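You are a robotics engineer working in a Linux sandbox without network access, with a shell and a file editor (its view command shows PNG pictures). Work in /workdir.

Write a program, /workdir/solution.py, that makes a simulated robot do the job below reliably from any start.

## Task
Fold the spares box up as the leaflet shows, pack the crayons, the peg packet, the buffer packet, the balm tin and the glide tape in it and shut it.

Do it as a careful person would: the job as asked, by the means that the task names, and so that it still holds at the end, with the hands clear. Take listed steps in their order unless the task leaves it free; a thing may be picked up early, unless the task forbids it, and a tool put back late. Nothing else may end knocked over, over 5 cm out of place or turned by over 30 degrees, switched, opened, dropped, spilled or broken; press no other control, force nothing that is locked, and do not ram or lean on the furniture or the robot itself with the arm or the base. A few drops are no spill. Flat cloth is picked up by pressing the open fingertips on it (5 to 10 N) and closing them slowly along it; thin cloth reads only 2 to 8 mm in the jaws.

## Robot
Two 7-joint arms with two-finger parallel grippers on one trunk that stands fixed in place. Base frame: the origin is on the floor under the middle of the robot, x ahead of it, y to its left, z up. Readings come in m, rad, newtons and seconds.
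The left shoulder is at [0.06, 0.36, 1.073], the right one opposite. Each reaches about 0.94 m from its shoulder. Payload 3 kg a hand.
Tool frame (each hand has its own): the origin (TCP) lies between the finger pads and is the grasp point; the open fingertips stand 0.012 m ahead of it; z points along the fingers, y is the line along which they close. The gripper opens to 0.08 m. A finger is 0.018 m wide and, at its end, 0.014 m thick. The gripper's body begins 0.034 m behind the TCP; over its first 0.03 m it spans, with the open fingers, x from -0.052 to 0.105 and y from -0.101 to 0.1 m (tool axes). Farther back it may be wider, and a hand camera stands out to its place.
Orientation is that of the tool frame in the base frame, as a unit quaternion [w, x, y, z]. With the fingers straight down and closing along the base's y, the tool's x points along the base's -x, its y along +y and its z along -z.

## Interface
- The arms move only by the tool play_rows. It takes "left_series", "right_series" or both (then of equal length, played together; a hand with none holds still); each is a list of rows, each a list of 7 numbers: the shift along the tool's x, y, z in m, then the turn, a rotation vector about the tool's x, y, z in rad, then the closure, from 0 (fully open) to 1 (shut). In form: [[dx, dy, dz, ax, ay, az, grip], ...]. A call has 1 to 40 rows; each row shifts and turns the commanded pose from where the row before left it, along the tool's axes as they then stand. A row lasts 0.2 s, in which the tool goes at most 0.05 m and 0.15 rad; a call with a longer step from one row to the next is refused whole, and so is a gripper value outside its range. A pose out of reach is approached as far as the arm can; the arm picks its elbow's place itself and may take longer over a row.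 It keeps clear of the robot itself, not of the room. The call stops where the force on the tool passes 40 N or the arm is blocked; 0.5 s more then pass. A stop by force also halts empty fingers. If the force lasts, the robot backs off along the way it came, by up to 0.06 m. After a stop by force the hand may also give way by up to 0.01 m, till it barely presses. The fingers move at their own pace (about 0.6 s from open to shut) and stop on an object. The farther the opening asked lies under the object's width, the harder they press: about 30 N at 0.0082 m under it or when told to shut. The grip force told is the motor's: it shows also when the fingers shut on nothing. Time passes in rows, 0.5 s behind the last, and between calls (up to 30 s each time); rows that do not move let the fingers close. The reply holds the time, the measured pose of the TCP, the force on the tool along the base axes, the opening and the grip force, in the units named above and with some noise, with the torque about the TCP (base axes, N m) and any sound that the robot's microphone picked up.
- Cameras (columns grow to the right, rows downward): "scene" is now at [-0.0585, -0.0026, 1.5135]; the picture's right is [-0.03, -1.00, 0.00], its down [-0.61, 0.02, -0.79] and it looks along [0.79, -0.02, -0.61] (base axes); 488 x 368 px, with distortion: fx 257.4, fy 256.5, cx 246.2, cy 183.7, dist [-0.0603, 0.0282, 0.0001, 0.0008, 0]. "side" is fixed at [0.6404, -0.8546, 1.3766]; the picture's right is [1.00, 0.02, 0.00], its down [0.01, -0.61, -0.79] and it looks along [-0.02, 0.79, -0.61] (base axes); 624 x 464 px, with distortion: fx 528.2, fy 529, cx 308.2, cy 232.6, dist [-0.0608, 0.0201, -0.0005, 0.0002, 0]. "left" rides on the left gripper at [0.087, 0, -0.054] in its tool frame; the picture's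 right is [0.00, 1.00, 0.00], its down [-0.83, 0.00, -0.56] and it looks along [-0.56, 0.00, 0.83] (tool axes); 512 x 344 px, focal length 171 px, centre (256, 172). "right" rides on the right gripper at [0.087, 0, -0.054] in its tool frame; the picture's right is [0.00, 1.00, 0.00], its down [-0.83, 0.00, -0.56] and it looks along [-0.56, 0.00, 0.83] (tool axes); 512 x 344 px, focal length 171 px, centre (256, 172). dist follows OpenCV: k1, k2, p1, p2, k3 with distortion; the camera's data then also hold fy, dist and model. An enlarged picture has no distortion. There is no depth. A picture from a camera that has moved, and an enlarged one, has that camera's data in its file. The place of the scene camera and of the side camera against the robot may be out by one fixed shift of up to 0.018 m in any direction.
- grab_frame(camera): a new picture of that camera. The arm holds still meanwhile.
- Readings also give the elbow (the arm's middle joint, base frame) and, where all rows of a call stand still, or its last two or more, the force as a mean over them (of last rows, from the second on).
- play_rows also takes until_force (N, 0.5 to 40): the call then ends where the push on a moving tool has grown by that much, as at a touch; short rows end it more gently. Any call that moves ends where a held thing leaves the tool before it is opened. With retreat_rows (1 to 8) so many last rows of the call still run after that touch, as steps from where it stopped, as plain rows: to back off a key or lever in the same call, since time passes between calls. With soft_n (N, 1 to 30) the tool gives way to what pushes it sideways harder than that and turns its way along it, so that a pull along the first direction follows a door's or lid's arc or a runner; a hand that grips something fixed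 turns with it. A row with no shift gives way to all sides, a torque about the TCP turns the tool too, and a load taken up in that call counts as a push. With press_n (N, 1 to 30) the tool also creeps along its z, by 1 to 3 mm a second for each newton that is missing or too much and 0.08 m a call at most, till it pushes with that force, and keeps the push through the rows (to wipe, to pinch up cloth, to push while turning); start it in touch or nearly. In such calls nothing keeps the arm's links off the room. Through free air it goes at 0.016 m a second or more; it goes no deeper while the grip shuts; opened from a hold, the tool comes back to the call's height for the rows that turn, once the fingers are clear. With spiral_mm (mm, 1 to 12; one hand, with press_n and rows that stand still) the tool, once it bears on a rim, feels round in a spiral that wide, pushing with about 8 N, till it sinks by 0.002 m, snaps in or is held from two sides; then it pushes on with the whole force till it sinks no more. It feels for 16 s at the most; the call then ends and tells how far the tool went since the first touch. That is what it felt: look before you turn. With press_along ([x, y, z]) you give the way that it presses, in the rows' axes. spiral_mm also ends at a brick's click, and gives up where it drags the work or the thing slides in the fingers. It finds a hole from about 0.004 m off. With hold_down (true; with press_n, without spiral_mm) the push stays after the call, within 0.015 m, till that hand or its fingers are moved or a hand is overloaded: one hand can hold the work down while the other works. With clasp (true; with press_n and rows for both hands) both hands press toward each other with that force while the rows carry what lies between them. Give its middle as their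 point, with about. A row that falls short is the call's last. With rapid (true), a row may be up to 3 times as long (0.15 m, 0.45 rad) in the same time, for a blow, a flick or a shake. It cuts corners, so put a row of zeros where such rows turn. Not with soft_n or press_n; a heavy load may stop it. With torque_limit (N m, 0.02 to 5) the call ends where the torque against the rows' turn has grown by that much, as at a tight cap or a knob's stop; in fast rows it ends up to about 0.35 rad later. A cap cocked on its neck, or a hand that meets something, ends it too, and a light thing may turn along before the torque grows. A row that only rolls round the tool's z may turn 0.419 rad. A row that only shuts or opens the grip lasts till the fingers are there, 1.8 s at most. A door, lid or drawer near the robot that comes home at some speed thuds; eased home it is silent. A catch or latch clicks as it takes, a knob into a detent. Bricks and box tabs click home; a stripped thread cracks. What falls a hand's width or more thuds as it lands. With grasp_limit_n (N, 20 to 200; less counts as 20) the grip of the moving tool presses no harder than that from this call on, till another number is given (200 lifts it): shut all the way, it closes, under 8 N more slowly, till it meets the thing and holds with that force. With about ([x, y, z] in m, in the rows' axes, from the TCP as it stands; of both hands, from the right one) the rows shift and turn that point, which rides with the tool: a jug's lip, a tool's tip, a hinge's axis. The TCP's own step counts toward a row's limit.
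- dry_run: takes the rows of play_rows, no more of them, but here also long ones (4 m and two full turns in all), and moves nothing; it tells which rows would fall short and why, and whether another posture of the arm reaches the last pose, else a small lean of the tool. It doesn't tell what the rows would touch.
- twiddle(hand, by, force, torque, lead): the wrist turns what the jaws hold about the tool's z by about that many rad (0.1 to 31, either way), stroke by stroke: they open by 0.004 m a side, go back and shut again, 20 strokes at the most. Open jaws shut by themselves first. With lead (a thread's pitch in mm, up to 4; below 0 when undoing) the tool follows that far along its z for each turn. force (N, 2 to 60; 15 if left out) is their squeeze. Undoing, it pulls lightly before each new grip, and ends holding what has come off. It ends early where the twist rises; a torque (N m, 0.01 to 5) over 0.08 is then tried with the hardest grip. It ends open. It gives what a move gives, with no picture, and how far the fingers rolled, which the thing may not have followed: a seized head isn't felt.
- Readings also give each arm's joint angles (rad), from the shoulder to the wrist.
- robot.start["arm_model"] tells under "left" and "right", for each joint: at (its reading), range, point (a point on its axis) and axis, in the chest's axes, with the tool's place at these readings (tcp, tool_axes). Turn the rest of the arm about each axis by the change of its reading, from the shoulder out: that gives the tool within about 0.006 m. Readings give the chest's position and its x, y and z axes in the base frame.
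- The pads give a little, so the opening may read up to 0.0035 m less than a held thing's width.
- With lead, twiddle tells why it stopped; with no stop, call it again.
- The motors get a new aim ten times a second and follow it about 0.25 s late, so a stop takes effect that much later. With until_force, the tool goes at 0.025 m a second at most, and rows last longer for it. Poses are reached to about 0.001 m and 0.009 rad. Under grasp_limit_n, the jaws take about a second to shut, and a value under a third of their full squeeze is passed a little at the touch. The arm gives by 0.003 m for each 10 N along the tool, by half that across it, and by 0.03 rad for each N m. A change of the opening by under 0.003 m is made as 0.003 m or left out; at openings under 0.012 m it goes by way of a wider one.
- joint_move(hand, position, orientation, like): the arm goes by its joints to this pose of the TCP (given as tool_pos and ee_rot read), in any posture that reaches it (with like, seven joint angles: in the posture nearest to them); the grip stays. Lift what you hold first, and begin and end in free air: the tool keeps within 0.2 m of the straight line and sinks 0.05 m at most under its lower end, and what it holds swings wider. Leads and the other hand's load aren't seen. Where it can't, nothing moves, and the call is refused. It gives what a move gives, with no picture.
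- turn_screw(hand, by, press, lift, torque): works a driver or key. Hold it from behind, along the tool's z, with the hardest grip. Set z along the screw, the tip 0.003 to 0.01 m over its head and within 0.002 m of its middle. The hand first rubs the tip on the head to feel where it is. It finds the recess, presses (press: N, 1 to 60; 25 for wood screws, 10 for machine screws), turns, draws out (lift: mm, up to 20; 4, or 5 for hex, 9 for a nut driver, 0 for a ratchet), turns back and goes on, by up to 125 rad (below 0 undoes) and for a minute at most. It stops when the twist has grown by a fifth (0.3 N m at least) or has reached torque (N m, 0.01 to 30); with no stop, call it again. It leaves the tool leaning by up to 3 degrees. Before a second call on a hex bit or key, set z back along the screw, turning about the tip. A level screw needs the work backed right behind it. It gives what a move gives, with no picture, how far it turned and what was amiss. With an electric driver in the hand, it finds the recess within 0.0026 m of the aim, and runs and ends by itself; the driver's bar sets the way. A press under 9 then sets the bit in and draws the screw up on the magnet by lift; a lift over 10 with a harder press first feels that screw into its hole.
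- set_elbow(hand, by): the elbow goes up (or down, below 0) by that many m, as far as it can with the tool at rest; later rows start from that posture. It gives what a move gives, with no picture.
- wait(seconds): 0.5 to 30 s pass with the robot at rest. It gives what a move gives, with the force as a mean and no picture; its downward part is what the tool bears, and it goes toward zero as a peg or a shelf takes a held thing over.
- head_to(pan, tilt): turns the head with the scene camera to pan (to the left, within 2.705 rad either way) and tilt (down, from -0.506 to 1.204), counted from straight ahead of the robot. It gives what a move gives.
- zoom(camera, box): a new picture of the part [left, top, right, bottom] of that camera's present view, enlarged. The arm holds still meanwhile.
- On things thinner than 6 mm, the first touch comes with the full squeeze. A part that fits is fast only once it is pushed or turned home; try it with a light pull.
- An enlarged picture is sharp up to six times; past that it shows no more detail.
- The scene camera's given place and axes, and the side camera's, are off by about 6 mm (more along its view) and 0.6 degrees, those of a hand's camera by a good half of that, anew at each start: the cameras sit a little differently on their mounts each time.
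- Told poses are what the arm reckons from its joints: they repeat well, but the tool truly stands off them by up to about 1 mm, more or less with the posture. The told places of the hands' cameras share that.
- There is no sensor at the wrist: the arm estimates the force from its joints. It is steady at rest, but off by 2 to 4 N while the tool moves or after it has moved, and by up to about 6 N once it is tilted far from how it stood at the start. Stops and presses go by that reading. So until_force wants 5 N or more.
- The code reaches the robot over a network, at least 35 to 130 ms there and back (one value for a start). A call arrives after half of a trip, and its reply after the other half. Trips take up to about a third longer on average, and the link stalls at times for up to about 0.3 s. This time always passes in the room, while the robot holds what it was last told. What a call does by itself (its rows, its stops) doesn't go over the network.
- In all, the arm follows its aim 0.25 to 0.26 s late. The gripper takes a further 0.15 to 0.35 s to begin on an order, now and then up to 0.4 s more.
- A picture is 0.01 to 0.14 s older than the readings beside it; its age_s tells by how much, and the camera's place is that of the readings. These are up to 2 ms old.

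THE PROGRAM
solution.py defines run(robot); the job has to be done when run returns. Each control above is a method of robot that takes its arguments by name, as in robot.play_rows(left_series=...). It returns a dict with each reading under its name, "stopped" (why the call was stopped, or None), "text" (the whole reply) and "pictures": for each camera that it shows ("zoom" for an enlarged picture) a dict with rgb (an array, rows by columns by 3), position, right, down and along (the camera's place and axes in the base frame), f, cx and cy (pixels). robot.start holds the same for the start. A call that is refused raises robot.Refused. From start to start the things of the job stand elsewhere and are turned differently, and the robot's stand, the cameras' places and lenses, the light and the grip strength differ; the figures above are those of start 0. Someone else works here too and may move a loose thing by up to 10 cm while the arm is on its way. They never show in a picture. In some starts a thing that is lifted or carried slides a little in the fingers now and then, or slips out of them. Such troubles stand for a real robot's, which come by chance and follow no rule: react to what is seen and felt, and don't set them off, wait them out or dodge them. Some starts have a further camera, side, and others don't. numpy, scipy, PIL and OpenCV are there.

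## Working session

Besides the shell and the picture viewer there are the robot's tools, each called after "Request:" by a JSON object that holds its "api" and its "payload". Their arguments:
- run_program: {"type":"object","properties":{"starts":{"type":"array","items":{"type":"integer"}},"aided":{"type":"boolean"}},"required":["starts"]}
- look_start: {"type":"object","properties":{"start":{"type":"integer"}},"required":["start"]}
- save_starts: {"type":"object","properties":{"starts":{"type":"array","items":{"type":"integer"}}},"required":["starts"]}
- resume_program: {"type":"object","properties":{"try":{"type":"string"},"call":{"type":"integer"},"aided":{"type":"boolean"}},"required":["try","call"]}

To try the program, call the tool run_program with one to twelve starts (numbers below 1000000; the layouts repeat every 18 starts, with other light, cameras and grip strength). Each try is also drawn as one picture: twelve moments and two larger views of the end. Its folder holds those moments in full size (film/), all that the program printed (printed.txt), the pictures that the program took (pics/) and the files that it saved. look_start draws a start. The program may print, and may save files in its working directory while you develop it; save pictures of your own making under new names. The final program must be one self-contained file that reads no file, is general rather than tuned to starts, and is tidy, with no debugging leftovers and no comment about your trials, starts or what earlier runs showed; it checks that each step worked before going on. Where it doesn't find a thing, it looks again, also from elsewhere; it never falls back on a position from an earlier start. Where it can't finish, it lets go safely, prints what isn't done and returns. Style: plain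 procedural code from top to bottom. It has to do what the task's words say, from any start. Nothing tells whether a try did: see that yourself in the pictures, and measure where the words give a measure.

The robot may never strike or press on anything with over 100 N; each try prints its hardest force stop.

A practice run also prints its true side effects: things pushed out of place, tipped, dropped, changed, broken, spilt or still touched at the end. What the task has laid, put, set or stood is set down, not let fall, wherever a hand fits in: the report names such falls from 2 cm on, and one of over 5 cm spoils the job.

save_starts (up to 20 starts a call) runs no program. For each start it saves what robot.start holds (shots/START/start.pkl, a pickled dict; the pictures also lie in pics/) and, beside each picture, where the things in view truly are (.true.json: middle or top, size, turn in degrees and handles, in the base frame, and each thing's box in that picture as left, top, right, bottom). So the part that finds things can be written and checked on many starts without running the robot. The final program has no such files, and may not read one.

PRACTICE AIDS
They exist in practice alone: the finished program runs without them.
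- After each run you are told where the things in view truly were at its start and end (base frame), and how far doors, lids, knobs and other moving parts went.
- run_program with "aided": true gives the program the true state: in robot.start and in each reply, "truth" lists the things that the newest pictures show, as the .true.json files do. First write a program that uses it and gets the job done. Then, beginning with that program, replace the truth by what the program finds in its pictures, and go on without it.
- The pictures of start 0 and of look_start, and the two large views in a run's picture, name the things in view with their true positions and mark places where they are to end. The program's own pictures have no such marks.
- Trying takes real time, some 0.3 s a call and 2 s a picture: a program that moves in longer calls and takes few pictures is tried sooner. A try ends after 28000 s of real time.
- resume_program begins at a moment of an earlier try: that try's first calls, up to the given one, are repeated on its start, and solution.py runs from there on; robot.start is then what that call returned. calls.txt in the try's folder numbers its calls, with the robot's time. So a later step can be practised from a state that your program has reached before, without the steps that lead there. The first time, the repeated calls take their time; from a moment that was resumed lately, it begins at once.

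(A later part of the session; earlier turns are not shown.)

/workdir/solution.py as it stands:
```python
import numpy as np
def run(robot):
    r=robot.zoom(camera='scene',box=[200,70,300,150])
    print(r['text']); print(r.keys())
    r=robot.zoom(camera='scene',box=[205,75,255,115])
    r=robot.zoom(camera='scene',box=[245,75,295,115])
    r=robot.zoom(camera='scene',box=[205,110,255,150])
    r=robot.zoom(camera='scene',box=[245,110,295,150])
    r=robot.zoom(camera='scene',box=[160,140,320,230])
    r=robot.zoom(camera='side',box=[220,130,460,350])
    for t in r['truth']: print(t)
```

Request:
{"api": "run_program", "payload": {"starts": [2], "aided": true}}

```text
start 2: the program ran to its end; ended at 1 s after 7 calls; force stops 0; side effects: none; picture: runs/002_start2/film.png
truly, at the start (base frame, m): spares box middle [0.697, -0.125, 0.741], turned 2.0 degrees; crayons middle [0.639, 0.299, 0.749], turned 6.0 degrees; spares box inside top [0.697, -0.123, 0.743], turned 2.0 degrees; peg packet middle [0.811, 0.279, 0.75], turned -116.0 degrees; buffer packet middle [0.607, -0.393, 0.749], turned -69.0 degrees; balm tin middle [0.718, -0.372, 0.75], turned -72.0 degrees; glide tape middle [0.816, -0.428, 0.749], turned -102.0 degrees; spares box lid flap middle [0.688, 0.197, 0.741], turned to 0.0 degrees (shut 90.0, open 0.0); spares box lid middle [0.691, 0.094, 0.741], turned to 0.0 degrees (shut 90.0, open 0.0); spares box left lid wing middle [0.579, 0.094, 0.741], turned to 0.0 degrees (shut 90.0, open 0.0); spares box right lid wing middle [0.802, 0.101, 0.741], turned to 0.0 degrees (shut 90.0, open 0.0); spares box left front ear middle [0.578, -0.241, 0.741], turned to -0.0 degrees (shut 90.0, open 0.0); spares box back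 wall middle [0.694, -0.013, 0.741], turned to -0.0 degrees (shut 90.0, open 0.0); spares box left back ear middle [0.572, -0.017, 0.741], turned to 0.0 degrees (shut 90.0, open 0.0); spares box right back ear middle [0.816, -0.01, 0.741], turned to 0.0 degrees (shut 90.0, open 0.0); spares box inner wall middle [0.702, -0.294, 0.741], turned to -0.0 degrees (shut 90.0, open 0.0)
truly, at the end (base frame, m): spares box middle [0.697, -0.125, 0.741], turned 2.0 degrees; crayons middle [0.639, 0.299, 0.749], turned 6.0 degrees; spares box inside top [0.697, -0.123, 0.743], turned 2.0 degrees; peg packet middle [0.811, 0.279, 0.75], turned -116.0 degrees; buffer packet middle [0.607, -0.393, 0.749], turned -69.0 degrees; balm tin middle [0.718, -0.372, 0.75], turned -72.0 degrees; glide tape middle [0.816, -0.428, 0.749], turned -102.0 degrees; spares box lid flap middle [0.688, 0.197, 0.741], turned to 0.0 degrees (shut 90.0, open 0.0); spares box lid middle [0.691, 0.094, 0.741], turned to 0.0 degrees (shut 90.0, open 0.0); spares box left lid wing middle [0.579, 0.094, 0.741], turned to 0.0 degrees (shut 90.0, open 0.0); spares box right lid wing middle [0.802, 0.101, 0.741], turned to 0.0 degrees (shut 90.0, open 0.0); spares box left front ear middle [0.578, -0.241, 0.741], turned to -0.0 degrees (shut 90.0, open 0.0); spares box back wall middle [0.694, -0.013, 0.741], turned to -0.0 degrees (shut 90.0, open 0.0); spares box left back ear middle [0.572, -0.017, 0.741], turned to 0.0 degrees (shut 90.0, open 0.0); spares box right back ear middle [0.816, -0.01, 0.741], turned to 0.0 degrees (shut 90.0, open 0.0); spares box inner wall middle [0.702, -0.294, 0.741], turned to -0.0 degrees (shut 90.0, open 0.0)
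truly, parts that move: spares box lid flap turns from 90 (shut) to 0 (open) degrees: 0 at the start, 0 to 0 on the way, 0 at the end; spares box lid turns from 90 (shut) to 0 (open) degrees: 0 at the start, 0 to 0 on the way, 0 at the end; spares box left lid wing turns from 90 (shut) to 0 (open) degrees: 0 at the start, 0 to 0 on the way, 0 at the end; spares box right lid wing turns from 90 (shut) to 0 (open) degrees: 0 at the start, 0 to 0 on the way, 0 at the end; spares box left front ear turns from 90 (shut) to 0 (open) degrees: -0 at the start, -0 to -0 on the way, -0 at the end; spares box back wall turns from 90 (shut) to 0 (open) degrees: -0 at the start, -0 to -0 on the way, -0 at the end; spares box left back ear turns from 90 (shut) to 0 (open) degrees: 0 at the start, 0 to 0 on the way, 0 at the end; spares box right back ear turns from 90 (shut) to 0 (open) degrees: 0 at the start, 0 to 0 on the way, 0 at the end
166, 0.136], 'yaw': 2.0}
{'name': 'peg packet', 'centre': [0.811, 0.279, 0.75], 'size': [0.055, 0.038, 0.02], 'yaw': -116.0, 'tilt': 0, 'foot_top_z': [0.74, 0.76]}
{'name': 'buffer packet', 'centre': [0.607, -0.393, 0.749], 'size': [0.062, 0.042, 0.018], 'yaw': -69.0, 'tilt': 0, 'foot_top_z': [0.74, 0.758]}
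{'name': 'balm tin', 'centre': [0.718, -0.372, 0.75], 'size': [0.053, 0.053, 0.021], 'yaw': -72.0, 'tilt': 0, 'foot_top_z': [0.74, 0.761]}
{'name': 'glide tape', 'centre': [0.816, -0.428, 0.749], 'size': [0.052, 0.052, 0.019], 'yaw': -102.0, 'tilt': 0, 'foot_top_z': [0.74, 0.759]}
{'name': 'spares box lid flap', 'centre': [0.688, 0.197, 0.741], 'handles': [[0.688, 0.211, 0.741]], 'moves': 'turns', 'axis': [1.0, 0.03, 0.0], 'pivot': [0.688, 0.176, 0.741], 'now': 0.0, 'shut_open': [90.0, 0.0]}
{'name': 'spares box lid', 'centre': [0.691, 0.094, 0.741], 'moves': 'turns', 'axis': [1.0, 0.03, 0.0], 'pivot': [0.693, 0.013, 0.741], 'now': 0.0, 'shut_open': [90.0, 0.0]}
{'name': 'spares box left lid wing', 'centre': [0.579, 0.094, 0.741], 'handles': [[0.563, 0.106, 0.741]], 'moves': 'turns', 'axis': [-0.03, 1.0, 0.0], 'pivot': [0.599, 0.092, 0.741], 'now': 0.0, 'shut_open': [90.0, 0.0]}
{'name': 'spares box right lid wing', 'centre': [0.802, 0.101, 0.741], 'handles': [[0.817, 0.113, 0.741]], 'moves': 'turns', 'axis': [0.03, -1.0, 0.0], 'pivot': [0.783, 0.097, 0.741], 'now': 0.0, 'shut_open': [90.0, 0.0]}
{'name': 'spares box left front ear', 'centre': [0.578, -0.241, 0.741], 'handles': [[0.589, -0.263, 0.741]], 'moves': 'turns', 'axis': [-1.0, -0.03, 0.0], 'pivot': [0.577, -0.211, 0.741], 'now': -0.0, 'shut_open': [90.0, 0.0]}
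{'name': 'spares box back wall', 'centre': [0.694, -0.013, 0.741], 'moves': 'turns', 'axis': [1.0, 0.03, 0.0], 'pivot': [0.695, -0.038, 0.741], 'now': -0.0, 'shut_open': [90.0, 0.0]}
{'name': 'spares box left back ear', 'centre': [0.572, -0.017, 0.741], 'handles': [[0.581, 0.006, 0.741]], 'moves': 'turns', 'axis': [1.0, 0.03, 0.0], 'pivot': [0.572, -0.045, 0.741], 'now': 0.0, 'shut_open': [90.0, 0.0]}
{'name': 'spares box right back ear', 'centre': [0.816, -0.01, 0.741], 'handles': [[0.811, 0.012, 0.741]], 'moves': 'turns', 'axis': [1.0, 0.03, 0.0], 'pivot': [0.817, -0.038, 0.741], 'now': 0.0, 'shut_open': [90.0, 0.0]}
{'name': 'spares box inner wall', 'centre': [0.702, -0.294, 0.741], 'handles': [[0.702, -0.312, 0.741]], 'moves': 'turns', 'axis': [-1.0, -0.03, 0.0], 'pivot': [0.701, -0.269, 0.741], 'now': -0.0, 'shut_open': [90.0, 0.0]}
```

```bash
cd /workdir; ls -R runs/002_start2; head -c 2500 runs/002_start2/printed.txt; cat runs/002_start2/calls.txt; cat runs/002_start2/pics/001*.json
```

```text
runs/002_start2:
calls.txt
film
film.png
pics
printed.txt
solution.py

runs/002_start2/film:
00_0s.png
01_0s.png
02_0s.png
03_0s.png
04_0s.png
05_0s.png
06_1s.png
07_1s.png
08_1s.png
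09_1s.png
10_1s.png
11_1s.png

runs/002_start2/pics:
000_left.json
000_left.png
000_right.json
000_right.png
000_scene.json
000_scene.png
000_side.json
000_side.png
001_zoom.json
001_zoom.png
002_zoom.json
002_zoom.png
003_zoom.json
003_zoom.png
004_zoom.json
004_zoom.png
005_zoom.json
005_zoom.png
006_zoom.json
006_zoom.png
007_zoom.json
007_zoom.png
4.55 times; it has an f, cx and cy of its own
dict_keys(['stopped', 'text', '4.55 times; it has an f, cx and cy of its own', 'truth', 'pictures'])
{'name': 'spares box', 'centre': [0.697, -0.125, 0.741], 'size': [0.193, 0.173, 0.003], 'yaw': 2.0, 'tilt': 0, 'foot_top_z': [0.74, 0.743]}
{'name': 'crayons', 'centre': [0.639, 0.299, 0.749], 'size': [0.085, 0.03, 0.018], 'yaw': 6.0, 'tilt': 0, 'foot_top_z': [0.74, 0.758]}
{'name': 'spares box inside', 'top': [0.697, -0.123, 0.743], 'size': [0.166, 0.136], 'yaw': 2.0}
{'name': 'peg packet', 'centre': [0.811, 0.279, 0.75], 'size': [0.055, 0.038, 0.02], 'yaw': -116.0, 'tilt': 0, 'foot_top_z': [0.74, 0.76]}
{'name': 'buffer packet', 'centre': [0.607, -0.393, 0.749], 'size': [0.062, 0.042, 0.018], 'yaw': -69.0, 'tilt': 0, 'foot_top_z': [0.74, 0.758]}
{'name': 'balm tin', 'centre': [0.718, -0.372, 0.75], 'size': [0.053, 0.053, 0.021], 'yaw': -72.0, 'tilt': 0, 'foot_top_z': [0.74, 0.761]}
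{'name': 'glide tape', 'centre': [0.816, -0.428, 0.749], 'size': [0.052, 0.052, 0.019], 'yaw': -102.0, 'tilt': 0, 'foot_top_z': [0.74, 0.759]}
{'name': 'spares box lid flap', 'centre': [0.688, 0.197, 0.741], 'handles': [[0.688, 0.211, 0.741]], 'moves': 'turns', 'axis': [1.0, 0.03, 0.0], 'pivot': [0.688, 0.176, 0.741], 'now': 0.0, 'shut_open': [90.0, 0.0]}
{'name': 'spares box lid', 'centre': [0.691, 0.094, 0.741], 'moves': 'turns', 'axis': [1.0, 0.03, 0.0], 'pivot': [0.693, 0.013, 0.741], 'now': 0.0, 'shut_open': [90.0, 0.0]}
{'name': 'spares box left lid wing', 'centre': [0.579, 0.094, 0.741], 'handles': [[0.563, 0.106, 0.741]], 'moves': 'turns', 'axis': [-0.03, 1.0, 0.0], 'pivot': [0.599, 0.092, 0.741], 'now': 0.0, 'shut_open': [90.0, 0.0]}
{'name': 'spares box right lid wing', 'centre': [0.802, 0.101, 0.741], 'handles': [[0.817, 0.113, 0.741]], 'moves': 'turns', 'axis': [0.03, -1.0, 0.0], 'pivot': [0.783, 0.097, 0.741], 'now': 0.0, 'shut_open': [90.0, 0.0]}
{'name': 'spares box left front ear', 'centre': [0.578, -0.241, 0.741], 'handles': [[0.589, -0.263, 0.741]], 'moves': 'turns', 'axis': [-1.0, -0.03, 0.0], 'pivot': [0.577, -0.211, 0.741], 'now': -0.0, 'shut_open': [90.0, 0.0]}
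{'name': 'spares box back wall', 'centre': [0.694, -0.013, 0.741], 'moves': 'turns', 'axis': [1.0, 0.03, 0.0], 'pivot': [0.695, -0.038, 0.741], 'now': -0.0, 'shut_open': [90.0, 0.0]}
{'name': 'spares box left back ear', 'centre': [0.572, -0.017, 0.741], 'handles': [[0.581, 0.006, 0.741]], 'moves': 'turns', 'axis': [1.0, 0.03, 0.0], 'pivot': [0.572, -0.041 0.1 s zoom
2 0.2 s zoom
3 0.3 s zoom
4 0.5 s zoom
5 0.6 s zoom
6 0.7 s zoom
7 0.9 s zoom
{"position": [-0.0654, -0.0104, 1.5017], "right": [-0.1051, -0.9945, 0.0], "down": [-0.6921, 0.0731, -0.7181], "along": [0.7141, -0.0754, -0.6959], "f": 1169.8, "cx": 226.6, "cy": 526.6, "age_s": 0.055}
```

View /workdir/runs/002_start2/pics/001_zoom.png

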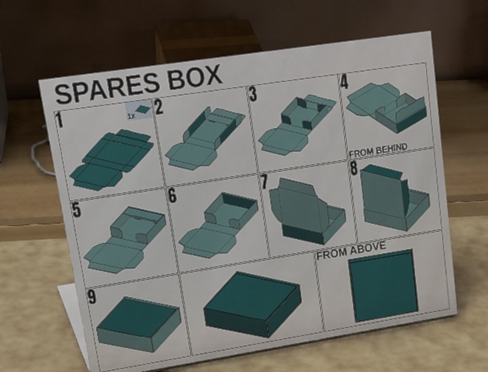

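View /workdir/runs/002_start2/pics/007_zoom.png

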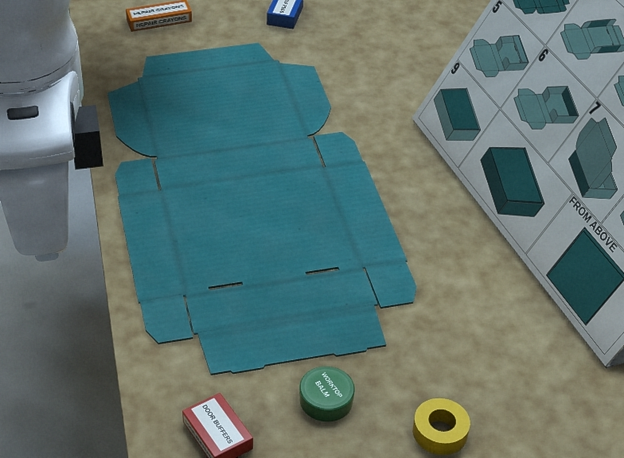

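View /workdir/runs/002_start2/film.png

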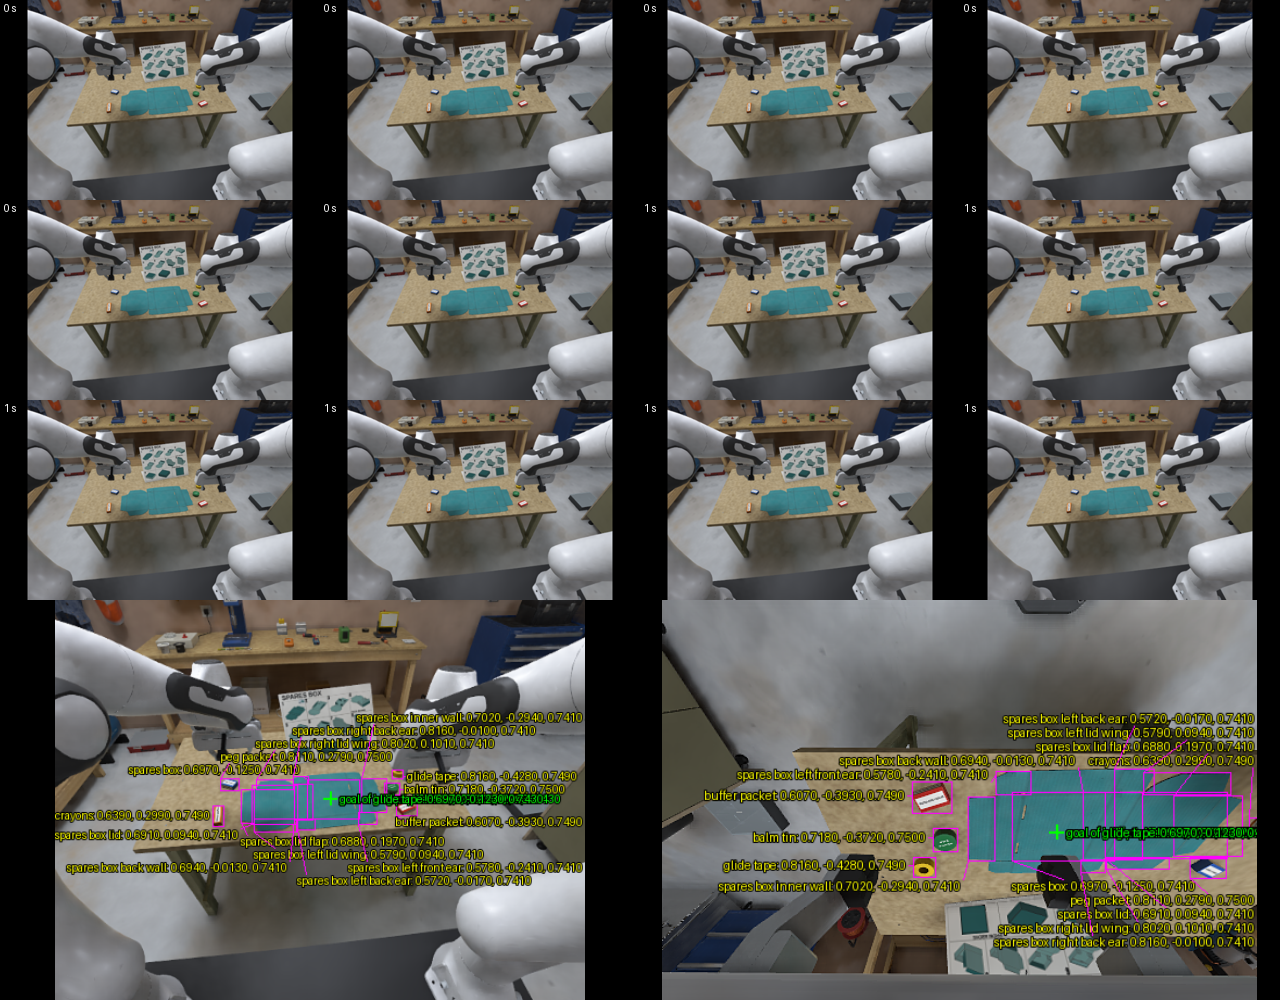

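```bash
cd /workdir; cat > lib0.py <<'E'
import numpy as np
from scipy.spatial.transform import Rotation as Ro
S={}
def q2R(q): return Ro.from_quat([q[1],q[2],q[3],q[0]]).as_matrix()
def R2q(R):
    q=Ro.from_matrix(R).as_quat(); return [float(q[3]),float(q[0]),float(q[1]),float(q[2])]
DOWN=np.diag([-1.,1,-1])
def rot(ax,deg):
    v={'x':[1,0,0],'y':[0,1,0],'z':[0,0,1]}[ax] if isinstance(ax,str) else ax
    v=np.array(v,float); return Ro.from_rotvec(v/np.linalg.norm(v)*np.radians(deg)).as_matrix()
def init(robot):
    S['robot']=robot; S['r']=robot.start
    S['g']={h:float(np.clip(1-robot.start[h+'_width']/0.08,0,1)) for h in('left','right')}
def pose(h): 
    r=S['r']; return np.array(r[h+'_tool_pos']),q2R(r[h+'_ee_rot'])
def move(h,p=None,R=None,g=None,v=0.03,w=0.12,**kw):
    p0,R0=pose(h)
    p=p0 if p is None else np.array(p,float); R=R0 if R is None else R
    if g is not None: S['g'][h]=g
    rv=Ro.from_matrix(R0.T@R).as_rotvec()
    n=int(max(1,np.ceil(np.linalg.norm(p-p0)/v),np.ceil(np.linalg.norm(rv)/w)))
    rows=[];Rc=R0
    for i in range(n):
        rows.append([*map(float,Rc.T@(p-p0)/n),*map(float,rv/n),S['g'][h]]); Rc=Rc@Ro.from_rotvec(rv/n).as_matrix()
    for i in range(0,n,40):
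        S['r']=S['robot'].play_rows(**{h+'_series':rows[i:i+40]},**kw)
        if S['r']['stopped']: print('STOP',S['r']['stopped']); break
    return S['r']
E
cat lib0.py > solution.py; cat >> solution.py <<'E'
def run(robot):
    init(robot)
    r=move('left',[0.6,0.35,1.05]); print(r['text']); print(r.keys(), r.get('pictures',{}).keys())
    r=move('right',[0.66,-0.05,1.0],rot('y',-25)@DOWN); print(r['text'])
    r=robot.grab_frame(camera='right'); print(r['text'])
    for box in ([170,120,340,234],[170,190,340,304]):
        robot.zoom(camera='right',box=box)
    r=move('right',[0.70,-0.02,1.0],rot('y',34)@DOWN); print(r['text'])
    r=robot.grab_frame(camera='right'); print(r['text'])
    r=robot.zoom(camera='right',box=[86,58,426,286])
E
```

```text
(no output)
```

Request:
{"api": "run_program", "payload": {"starts": [2], "aided": true}}

```text
start 2: the program ran to its end; ended at 9 s after 8 calls; force stops 0; side effects: none; picture: runs/003_start2/film.png
truly, at the start (base frame, m): spares box middle [0.697, -0.125, 0.741], turned 2.0 degrees; crayons middle [0.639, 0.299, 0.749], turned 6.0 degrees; spares box inside top [0.697, -0.123, 0.743], turned 2.0 degrees; peg packet middle [0.811, 0.279, 0.75], turned -116.0 degrees; buffer packet middle [0.607, -0.393, 0.749], turned -69.0 degrees; balm tin middle [0.718, -0.372, 0.75], turned -72.0 degrees; glide tape middle [0.816, -0.428, 0.749], turned -102.0 degrees; spares box lid flap middle [0.688, 0.197, 0.741], turned to 0.0 degrees (shut 90.0, open 0.0); spares box lid middle [0.691, 0.094, 0.741], turned to 0.0 degrees (shut 90.0, open 0.0); spares box left lid wing middle [0.579, 0.094, 0.741], turned to 0.0 degrees (shut 90.0, open 0.0); spares box right lid wing middle [0.802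, 0.101, 0.741], turned to 0.0 degrees (shut 90.0, open 0.0); spares box left front ear middle [0.578, -0.241, 0.741], turned to -0.0 degrees (shut 90.0, open 0.0); spares box back wall middle [0.694, -0.013, 0.741], turned to -0.0 degrees (shut 90.0, open 0.0); spares box left back ear middle [0.572, -0.017, 0.741], turned to 0.0 degrees (shut 90.0, open 0.0); spares box right back ear middle [0.816, -0.01, 0.741], turned to 0.0 degrees (shut 90.0, open 0.0); spares box inner wall middle [0.702, -0.294, 0.741], turned to -0.0 degrees (shut 90.0, open 0.0)
truly, at the end (base frame, m): spares box middle [0.697, -0.125, 0.741], turned 2.0 degrees; crayons middle [0.639, 0.299, 0.749], turned 6.0 degrees; spares box inside top [0.697, -0.123, 0.743], turned 2.0 degrees; peg packet middle [0.811, 0.279, 0.75], turned -116.0 degrees; buffer packet middle [0.607, -0.393, 0.749], turned -69.0 degrees; balm tin middle [0.718, -0.372, 0.75], turned -72.0 degrees; glide tape middle [0.816, -0.428, 0.749], turned -102.0 degrees; spares box back wall middle [0.694, -0.013, 0.741], turned to -0.0 degrees (shut 90.0, open 0.0); spares box left back ear middle [0.572, -0.017, 0.741], turned to 0.0 degrees (shut 90.0, open 0.0); spares box lid middle [0.691, 0.094, 0.741], turned to 0.0 degrees (shut 90.0, open 0.0); spares box right back ear middle [0.816, -0.01, 0.741], turned to 0.0 degrees (shut 90.0, open 0.0); spares box left side middle [0.575, -0.128, 0.741], turned to 0.0 degrees (shut 90.0, open 0.0); spares box right side middle [0.819, -0.121, 0.741], turned to 0.0 degrees (shut 90.0, open 0.0); spares box left lid wing middle [0.579, 0.094, 0.741], turned to 0.0 degrees (shut 90.0, open 0.0); spares box right lid wing middle [0.802, 0.101, 0.741], turned to 0.0 degrees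 (shut 90.0, open 0.0); spares box front wall middle [0.7, -0.237, 0.741], turned to -0.0 degrees (shut 90.0, open 0.0)
truly, parts that move: spares box lid flap turns from 90 (shut) to 0 (open) degrees: 0 at the start, 0 to 0 on the way, 0 at the end; spares box lid turns from 90 (shut) to 0 (open) degrees: 0 at the start, 0 to 0 on the way, 0 at the end; spares box left lid wing turns from 90 (shut) to 0 (open) degrees: 0 at the start, 0 to 0 on the way, 0 at the end; spares box right lid wing turns from 90 (shut) to 0 (open) degrees: 0 at the start, 0 to 0 on the way, 0 at the end; spares box left front ear turns from 90 (shut) to 0 (open) degrees: -0 at the start, -0 to -0 on the way, -0 at the end; spares box back wall turns from 90 (shut) to 0 (open) degrees: -0 at the start, -0 to -0 on the way, -0 at the end; spares box left back ear turns from 90 (shut) to 0 (open) degrees: 0 at the start, 0 to 0 on the way, 0 at the end; spares box right back ear turns from 90 (shut) to 0 (open) degrees: 0 at the start, 0 to 0 on the way, 0 at the end
 0.897, 0.037]
right_elbow: [0.037, -0.3581, 1.399]
left joints allow a turn about the tool's z of: [3.665, -1.92]
chest position: [0.0, -0.0001, 1.0731]
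chest axes: [[1.0, 0.0, 0.0], [0.0, 1.0, 0.0], [0.0, 0.0, 1.0]]
head pan, tilt: [-0.105, 0.77]
dict_keys(['stopped', 'text', 'time_s', 'left_tool_pos', 'left_ee_rot', 'left_ft_force', 'left_wrist_torque', 'left_width', 'left_gripper_force', 'left_joint angles', 'left_elbow', 'right_tool_pos', 'right_ee_rot', 'right_ft_force', 'right_wrist_torque', 'right_width', 'right_gripper_force', 'right_joint angles', 'right_elbow', "left joints allow a turn about the tool's z of", 'chest position', 'chest axes', 'head pan, tilt', 'truth', 'pictures']) dict_keys([])
time_s: 5.6
left_tool_pos: [0.6005, 0.3492, 1.0501]
left_ee_rot: [0.001, 0.0, 1.0, 0.0]
left_ft_force: [0.1, 1.4, 0.4]
left_wrist_torque: [-0.16, -0.12, 0.16]
left_width: 0.0799
left_gripper_force: 0.2
left_joint angles: [0.037, 0.0, -0.016, 2.124, 0.0, 1.014, 0.019]
left_elbow: [0.143, 0.3579, 1.389]
right_tool_pos: [0.6594, -0.0492, 1.0002]
right_ee_rot: [0.215, 0.0, 0.977, -0.002]
right_ft_force: [-2.2, -0.4, 5.1]
right_wrist_torque: [0.12, -0.29, 0.0]
right_width: 0.0799
right_gripper_force: 0.0
right_joint angles: [0.288, 0.318, 0.218, 1.958, -0.532, 0.546, 0.895]
right_elbow: [0.223, -0.293, 1.3479]
right joints allow a turn about the tool's z of: [1.222, -4.887]
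chest position: [-0.0002, -0.0001, 1.0731]
chest axes: [[1.0, 0.0, 0.0002], [0.0, 1.0, 0.0], [-0.0002, 0.0, 1.0]]
head pan, tilt: [-0.105, 0.77]
taken
time_s: 8.4
left_tool_pos: [0.6011, 0.3496, 1.0494]
left_ee_rot: [0.001, 0.0, 1.0, 0.0]
left_ft_force: [-0.2, 1.0, -0.6]
left_wrist_torque: [-0.16, -0.13, 0.12]
left_width: 0.0799
left_gripper_force: 0.0
left_joint angles: [0.035, 0.002, -0.016, 2.124, 0.0, 1.014, 0.019]
left_elbow: [0.143, 0.3579, 1.389]
right_tool_pos: [0.6923, -0.0266, 0.9999]
right_ee_rot: [-0.198, -0.001, 0.98, 0.002]
right_ft_force: [0.2, 2.1, -1.0]
right_wrist_torque: [-0.15, -0.08, 0.11]
right_width: 0.0799
right_gripper_force: 0.0
right_joint angles: [0.344, 1.112, 0.304, 0.48, -0.075, 1.916, 0.513]
right_elbow: [0.3509, -0.2298, 1.1421]
right hand out of reach, approached as far as the arm can: row 8 (row 8: the arm is stretched; short by 0.005 m and 0.087 rad)
right joints allow a turn about the tool's z of: [1.571, -4.189]
chest position: [0.0001, -0.0001, 1.0731]
chest axes: [[1.0, 0.0, 0.0], [0.0, 1.0, 0.0], [0.0, 0.0, 1.0]]
head pan, tilt: [-0.105, 0.77]
taken
```

```bash
cd /workdir; ls runs/003_start2/pics; python3 -c "
from PIL import Image
import glob
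fs=sorted(glob.glob('runs/003_start2/pics/00[1-9]*.png'))
im=Image.new('RGB',(512*2,344*3))
for i,f in enumerate(fs): im.paste(Image.open(f),((i%2)*512,(i//2)*344))
im=im.resize((1536,1548),Image.LANCZOS)
im.save('w/a.png')
"
```

```text
000_left.json
000_left.png
000_right.json
000_right.png
000_scene.json
000_scene.png
000_side.json
000_side.png
004_right.json
004_right.png
005_zoom.json
005_zoom.png
006_zoom.json
006_zoom.png
008_right.json
008_right.png
009_zoom.json
009_zoom.png
```

View /workdir/w/a.png

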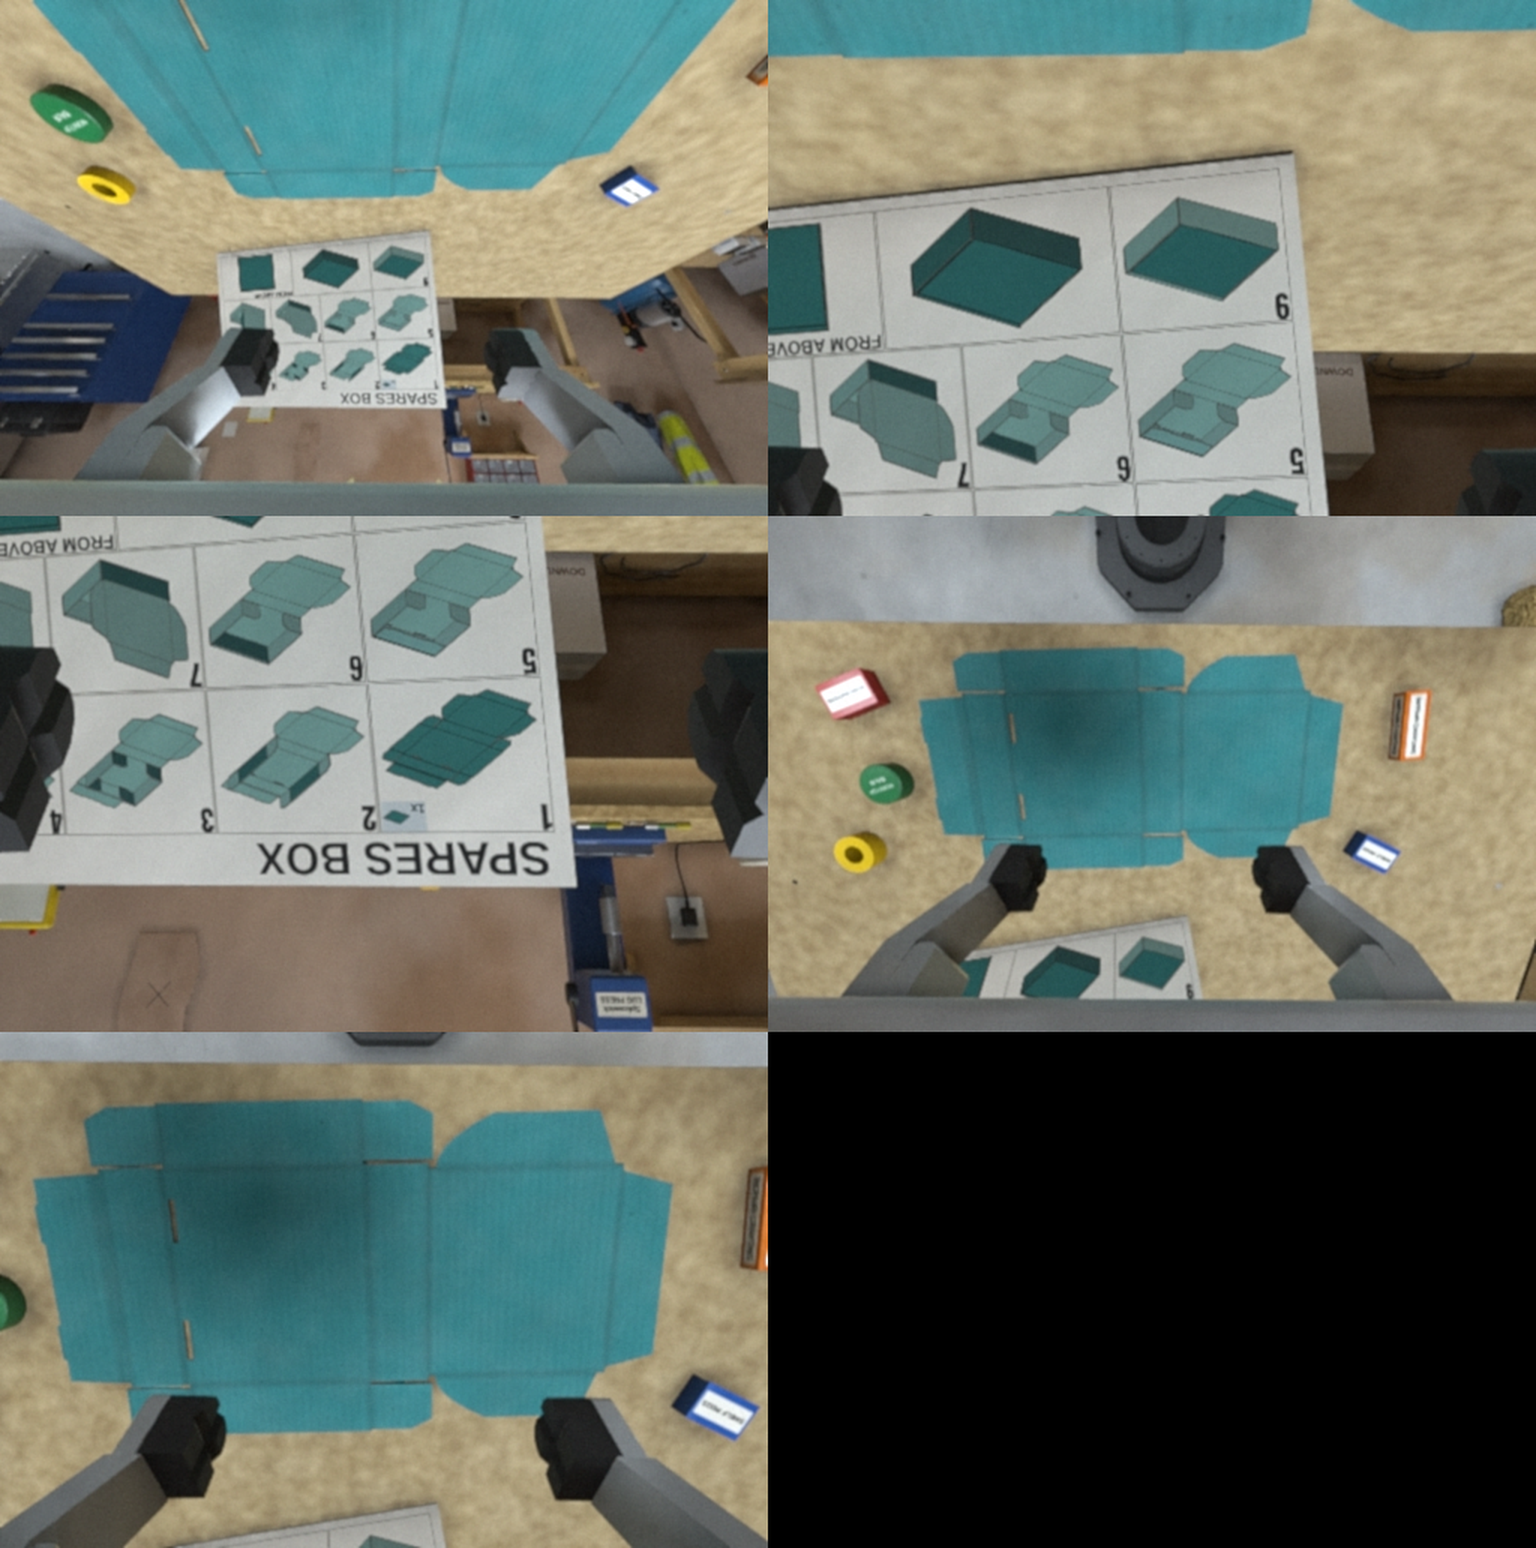

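```bash
cd /workdir; cat > vis.py <<'E'
import numpy as np, cv2, json
from PIL import Image
def load(f):
    c=json.load(open(f[:-4]+'.json')); c={k:(np.array(v) if isinstance(v,list) else v) for k,v in c.items()}
    c['rgb']=np.array(Image.open(f).convert('RGB')); return c
def proj(c,P):
    d=np.asarray(P)-c['position']; z=d@c['along']; x=d@c['right']/z; y=d@c['down']/z
    if 'dist' in c:
        k1,k2,p1,p2,k3=c['dist']; r2=x*x+y*y; s=1+k1*r2+k2*r2*r2+k3*r2**3
        x,y=x*s+2*p1*x*y+p2*(r2+2*x*x),y*s+p1*(r2+2*y*y)+2*p2*x*y
    return np.stack([c['cx']+c['f']*x,c['cy']+c.get('fy',c['f'])*y],-1)
def ortho(c,o,ex,ey,w,h,res):
    u,v=np.meshgrid(np.arange(w)*res,np.arange(h)*res)
    P=np.array(o)+u[...,None]*np.array(ex)+v[...,None]*np.array(ey)
    uv=proj(c,P).astype(np.float32)
    return cv2.remap(c['rgb'],uv[...,0],uv[...,1],cv2.INTER_CUBIC)
E
python3 -c "
from vis import *
c=load('runs/003_start2/pics/009_zoom.png')
a=np.radians(1.75); ex=np.array([np.cos(a),np.sin(a),0]); ey=np.array([-np.sin(a),np.cos(a),0])
o=np.array([0.697,-0.125,0.743])-ey*0.22-ex*0.17
im=ortho(c,o,ey,ex,1770,1020,1/3000)
for i in range(0,60):
    col=(255,0,0) if (i-22)%5==0 else (255,255,0)
    cv2.line(im,(i*30,0),(i*30,15),col,1); cv2.line(im,(i*30,505),(i*30,515),col,1)
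    if (i-22)%5==0: cv2.putText(im,str((i-22)*10),(i*30,30),0,0.5,(0,0,0))
for i in range(0,35):
    col=(255,0,0) if (i-17)%5==0 else (255,255,0)
    cv2.line(im,(0,i*30),(15,i*30),col,1);cv2.line(im,(655,i*30),(665,i*30),col,1)
    if (i-17)%5==0: cv2.putText(im,str((i-17)*10),(20,i*30),0,0.5,(0,0,0))
Image.fromarray(im).save('w/a.png')
fs=['runs/002_start2/pics/00%d_zoom.png'%i for i in (2,3,4,5)]
im=Image.new('RGB',(1000,760))
for i,f in enumerate(fs): im.paste(Image.open(f),((i%2)*500,(i//2)*380))
im.resize((1800,1368),Image.LANCZOS).save('w/b.png')
"
```

```text
(no output)
```

View /workdir/w/a.png

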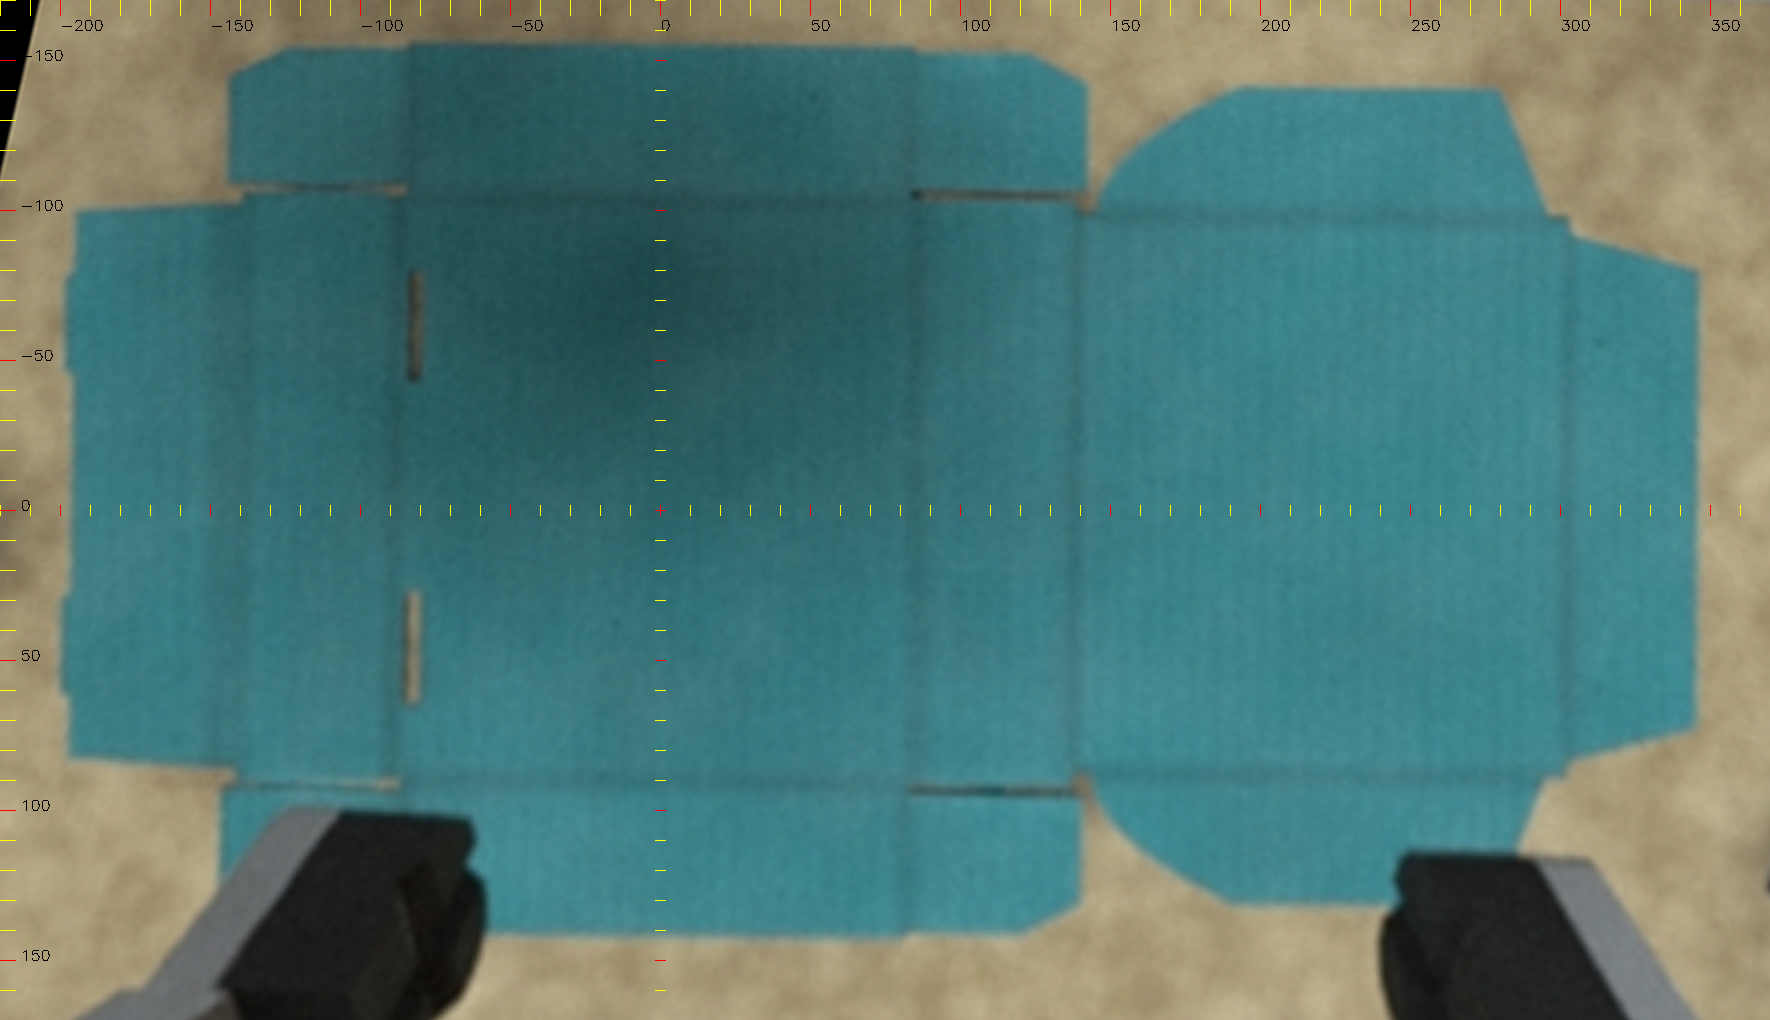

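View /workdir/w/b.png

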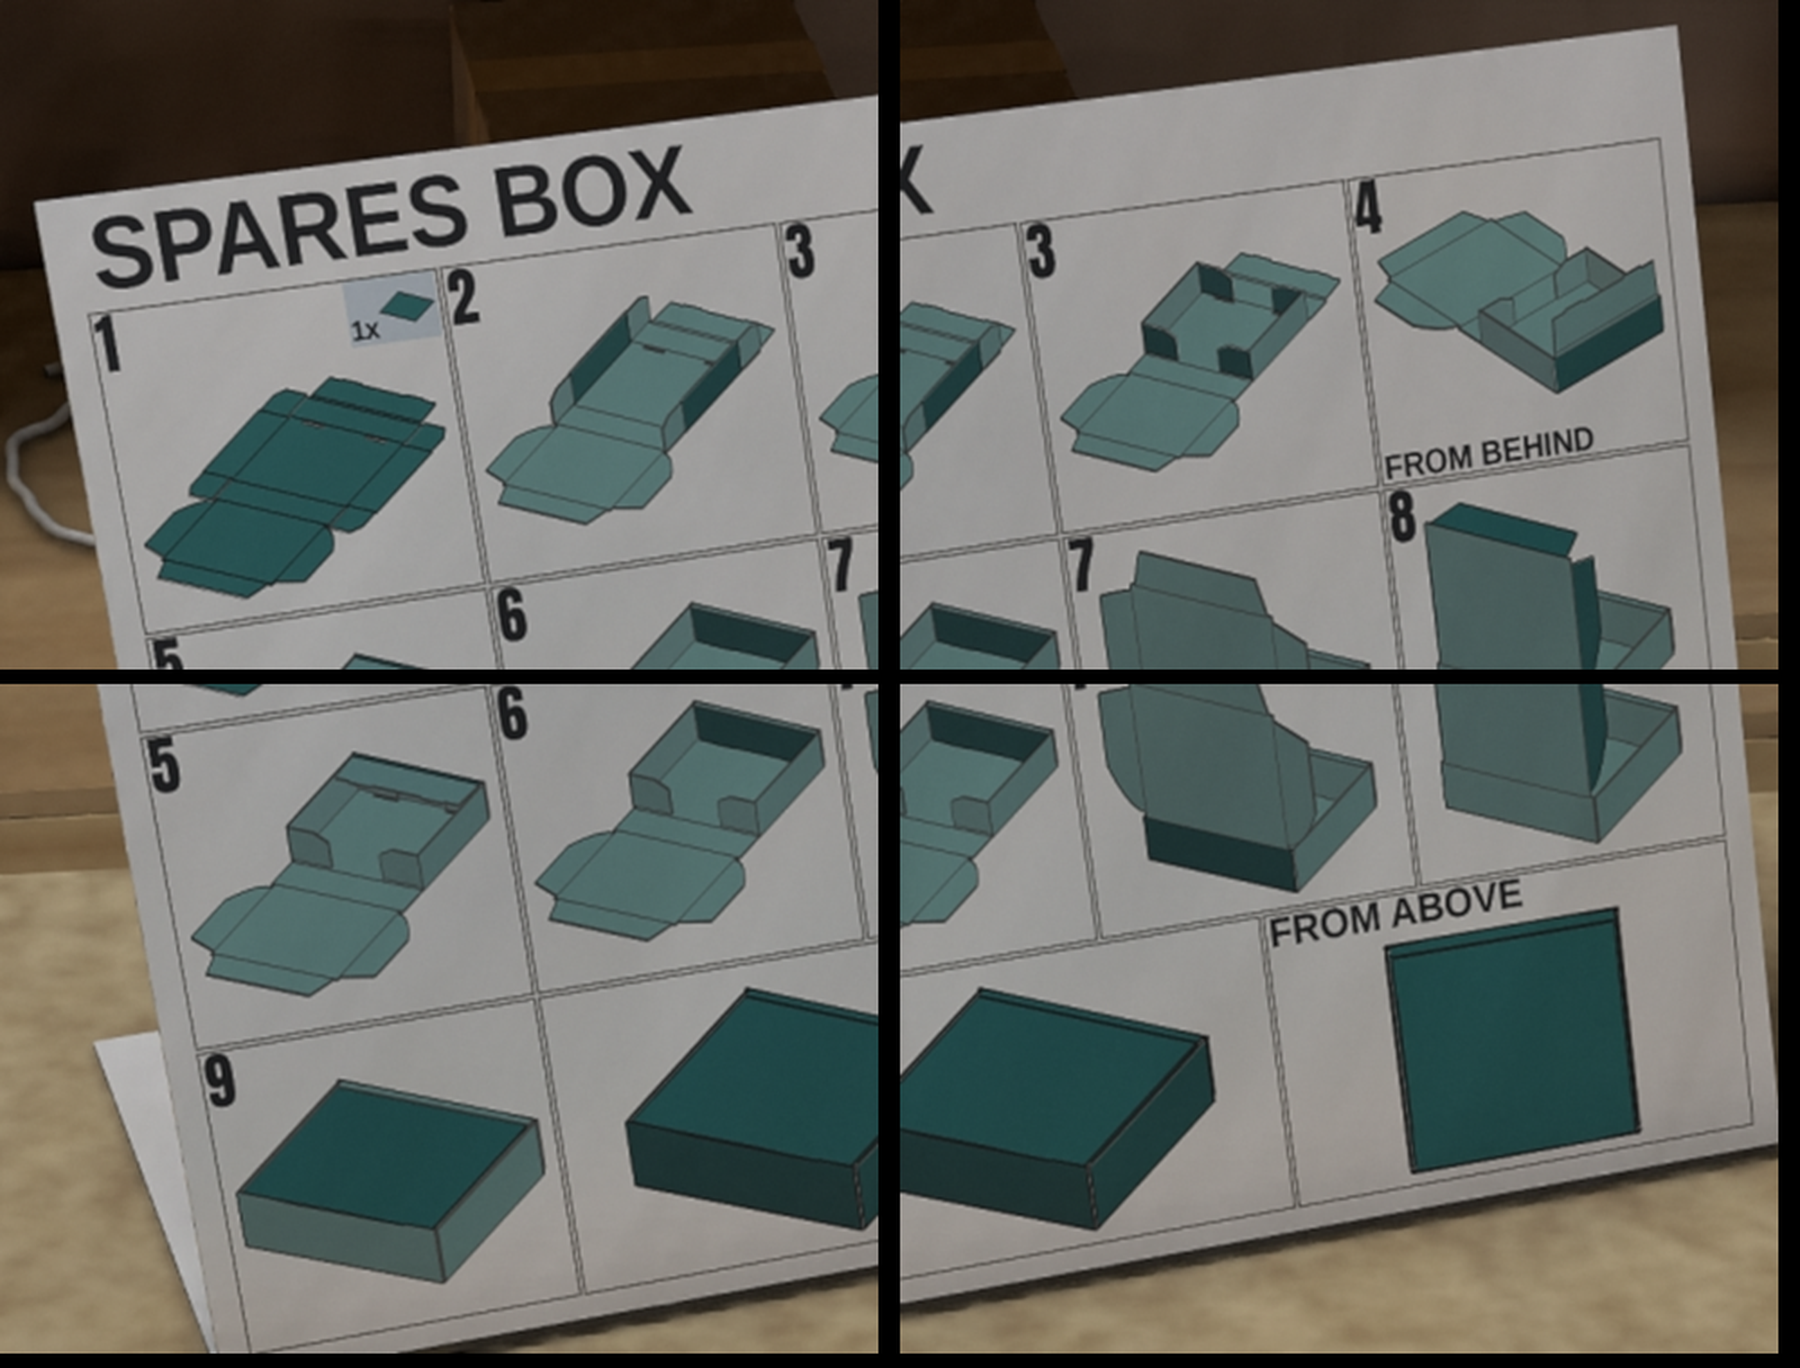

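```bash
cd /workdir; cat lib0.py > solution.py; cat >> solution.py <<'E'
def proj(c,P):
    d=np.asarray(P)-c['position']; z=d@c['along']; x=d@c['right']/z; y=d@c['down']/z
    return np.stack([c['cx']+c['f']*x,c['cy']+c.get('fy',c['f'])*y],-1)
def zoom_at(cam,P,half):
    c=S['robot'].start['pictures'][cam]
    u,v=proj(c,P); return S['robot'].zoom(camera=cam,box=[int(u-half),int(v-half*0.74),int(u+half),int(v+half*0.74)])
def run(robot):
    init(robot)
    r=move('left',[0.6,0.35,1.05])
    c=robot.start['pictures']['side']
    # hand seen square-on from side camera
    P=c['position']+0.62*c['along']
    Rb=np.stack([c['right'],-c['along'],c['down']],1)
    Rb=Ro.from_matrix(Rb).as_matrix()
    print(P,np.linalg.det(Rb))
    for yaw,g in((0,1),(90,1),(90,0)):
        R=rot('x',-20)@rot('z',-yaw)@DOWN
        r=move('right',[0.6,-0.33,0.95],R,g=g)
        print(r['text'])
        zoom_at('side',pose('right')[0]+[0,0,0.05],150)
        zoom_at('side',pose('right')[0],52)
E
```

```text
(no output)
```

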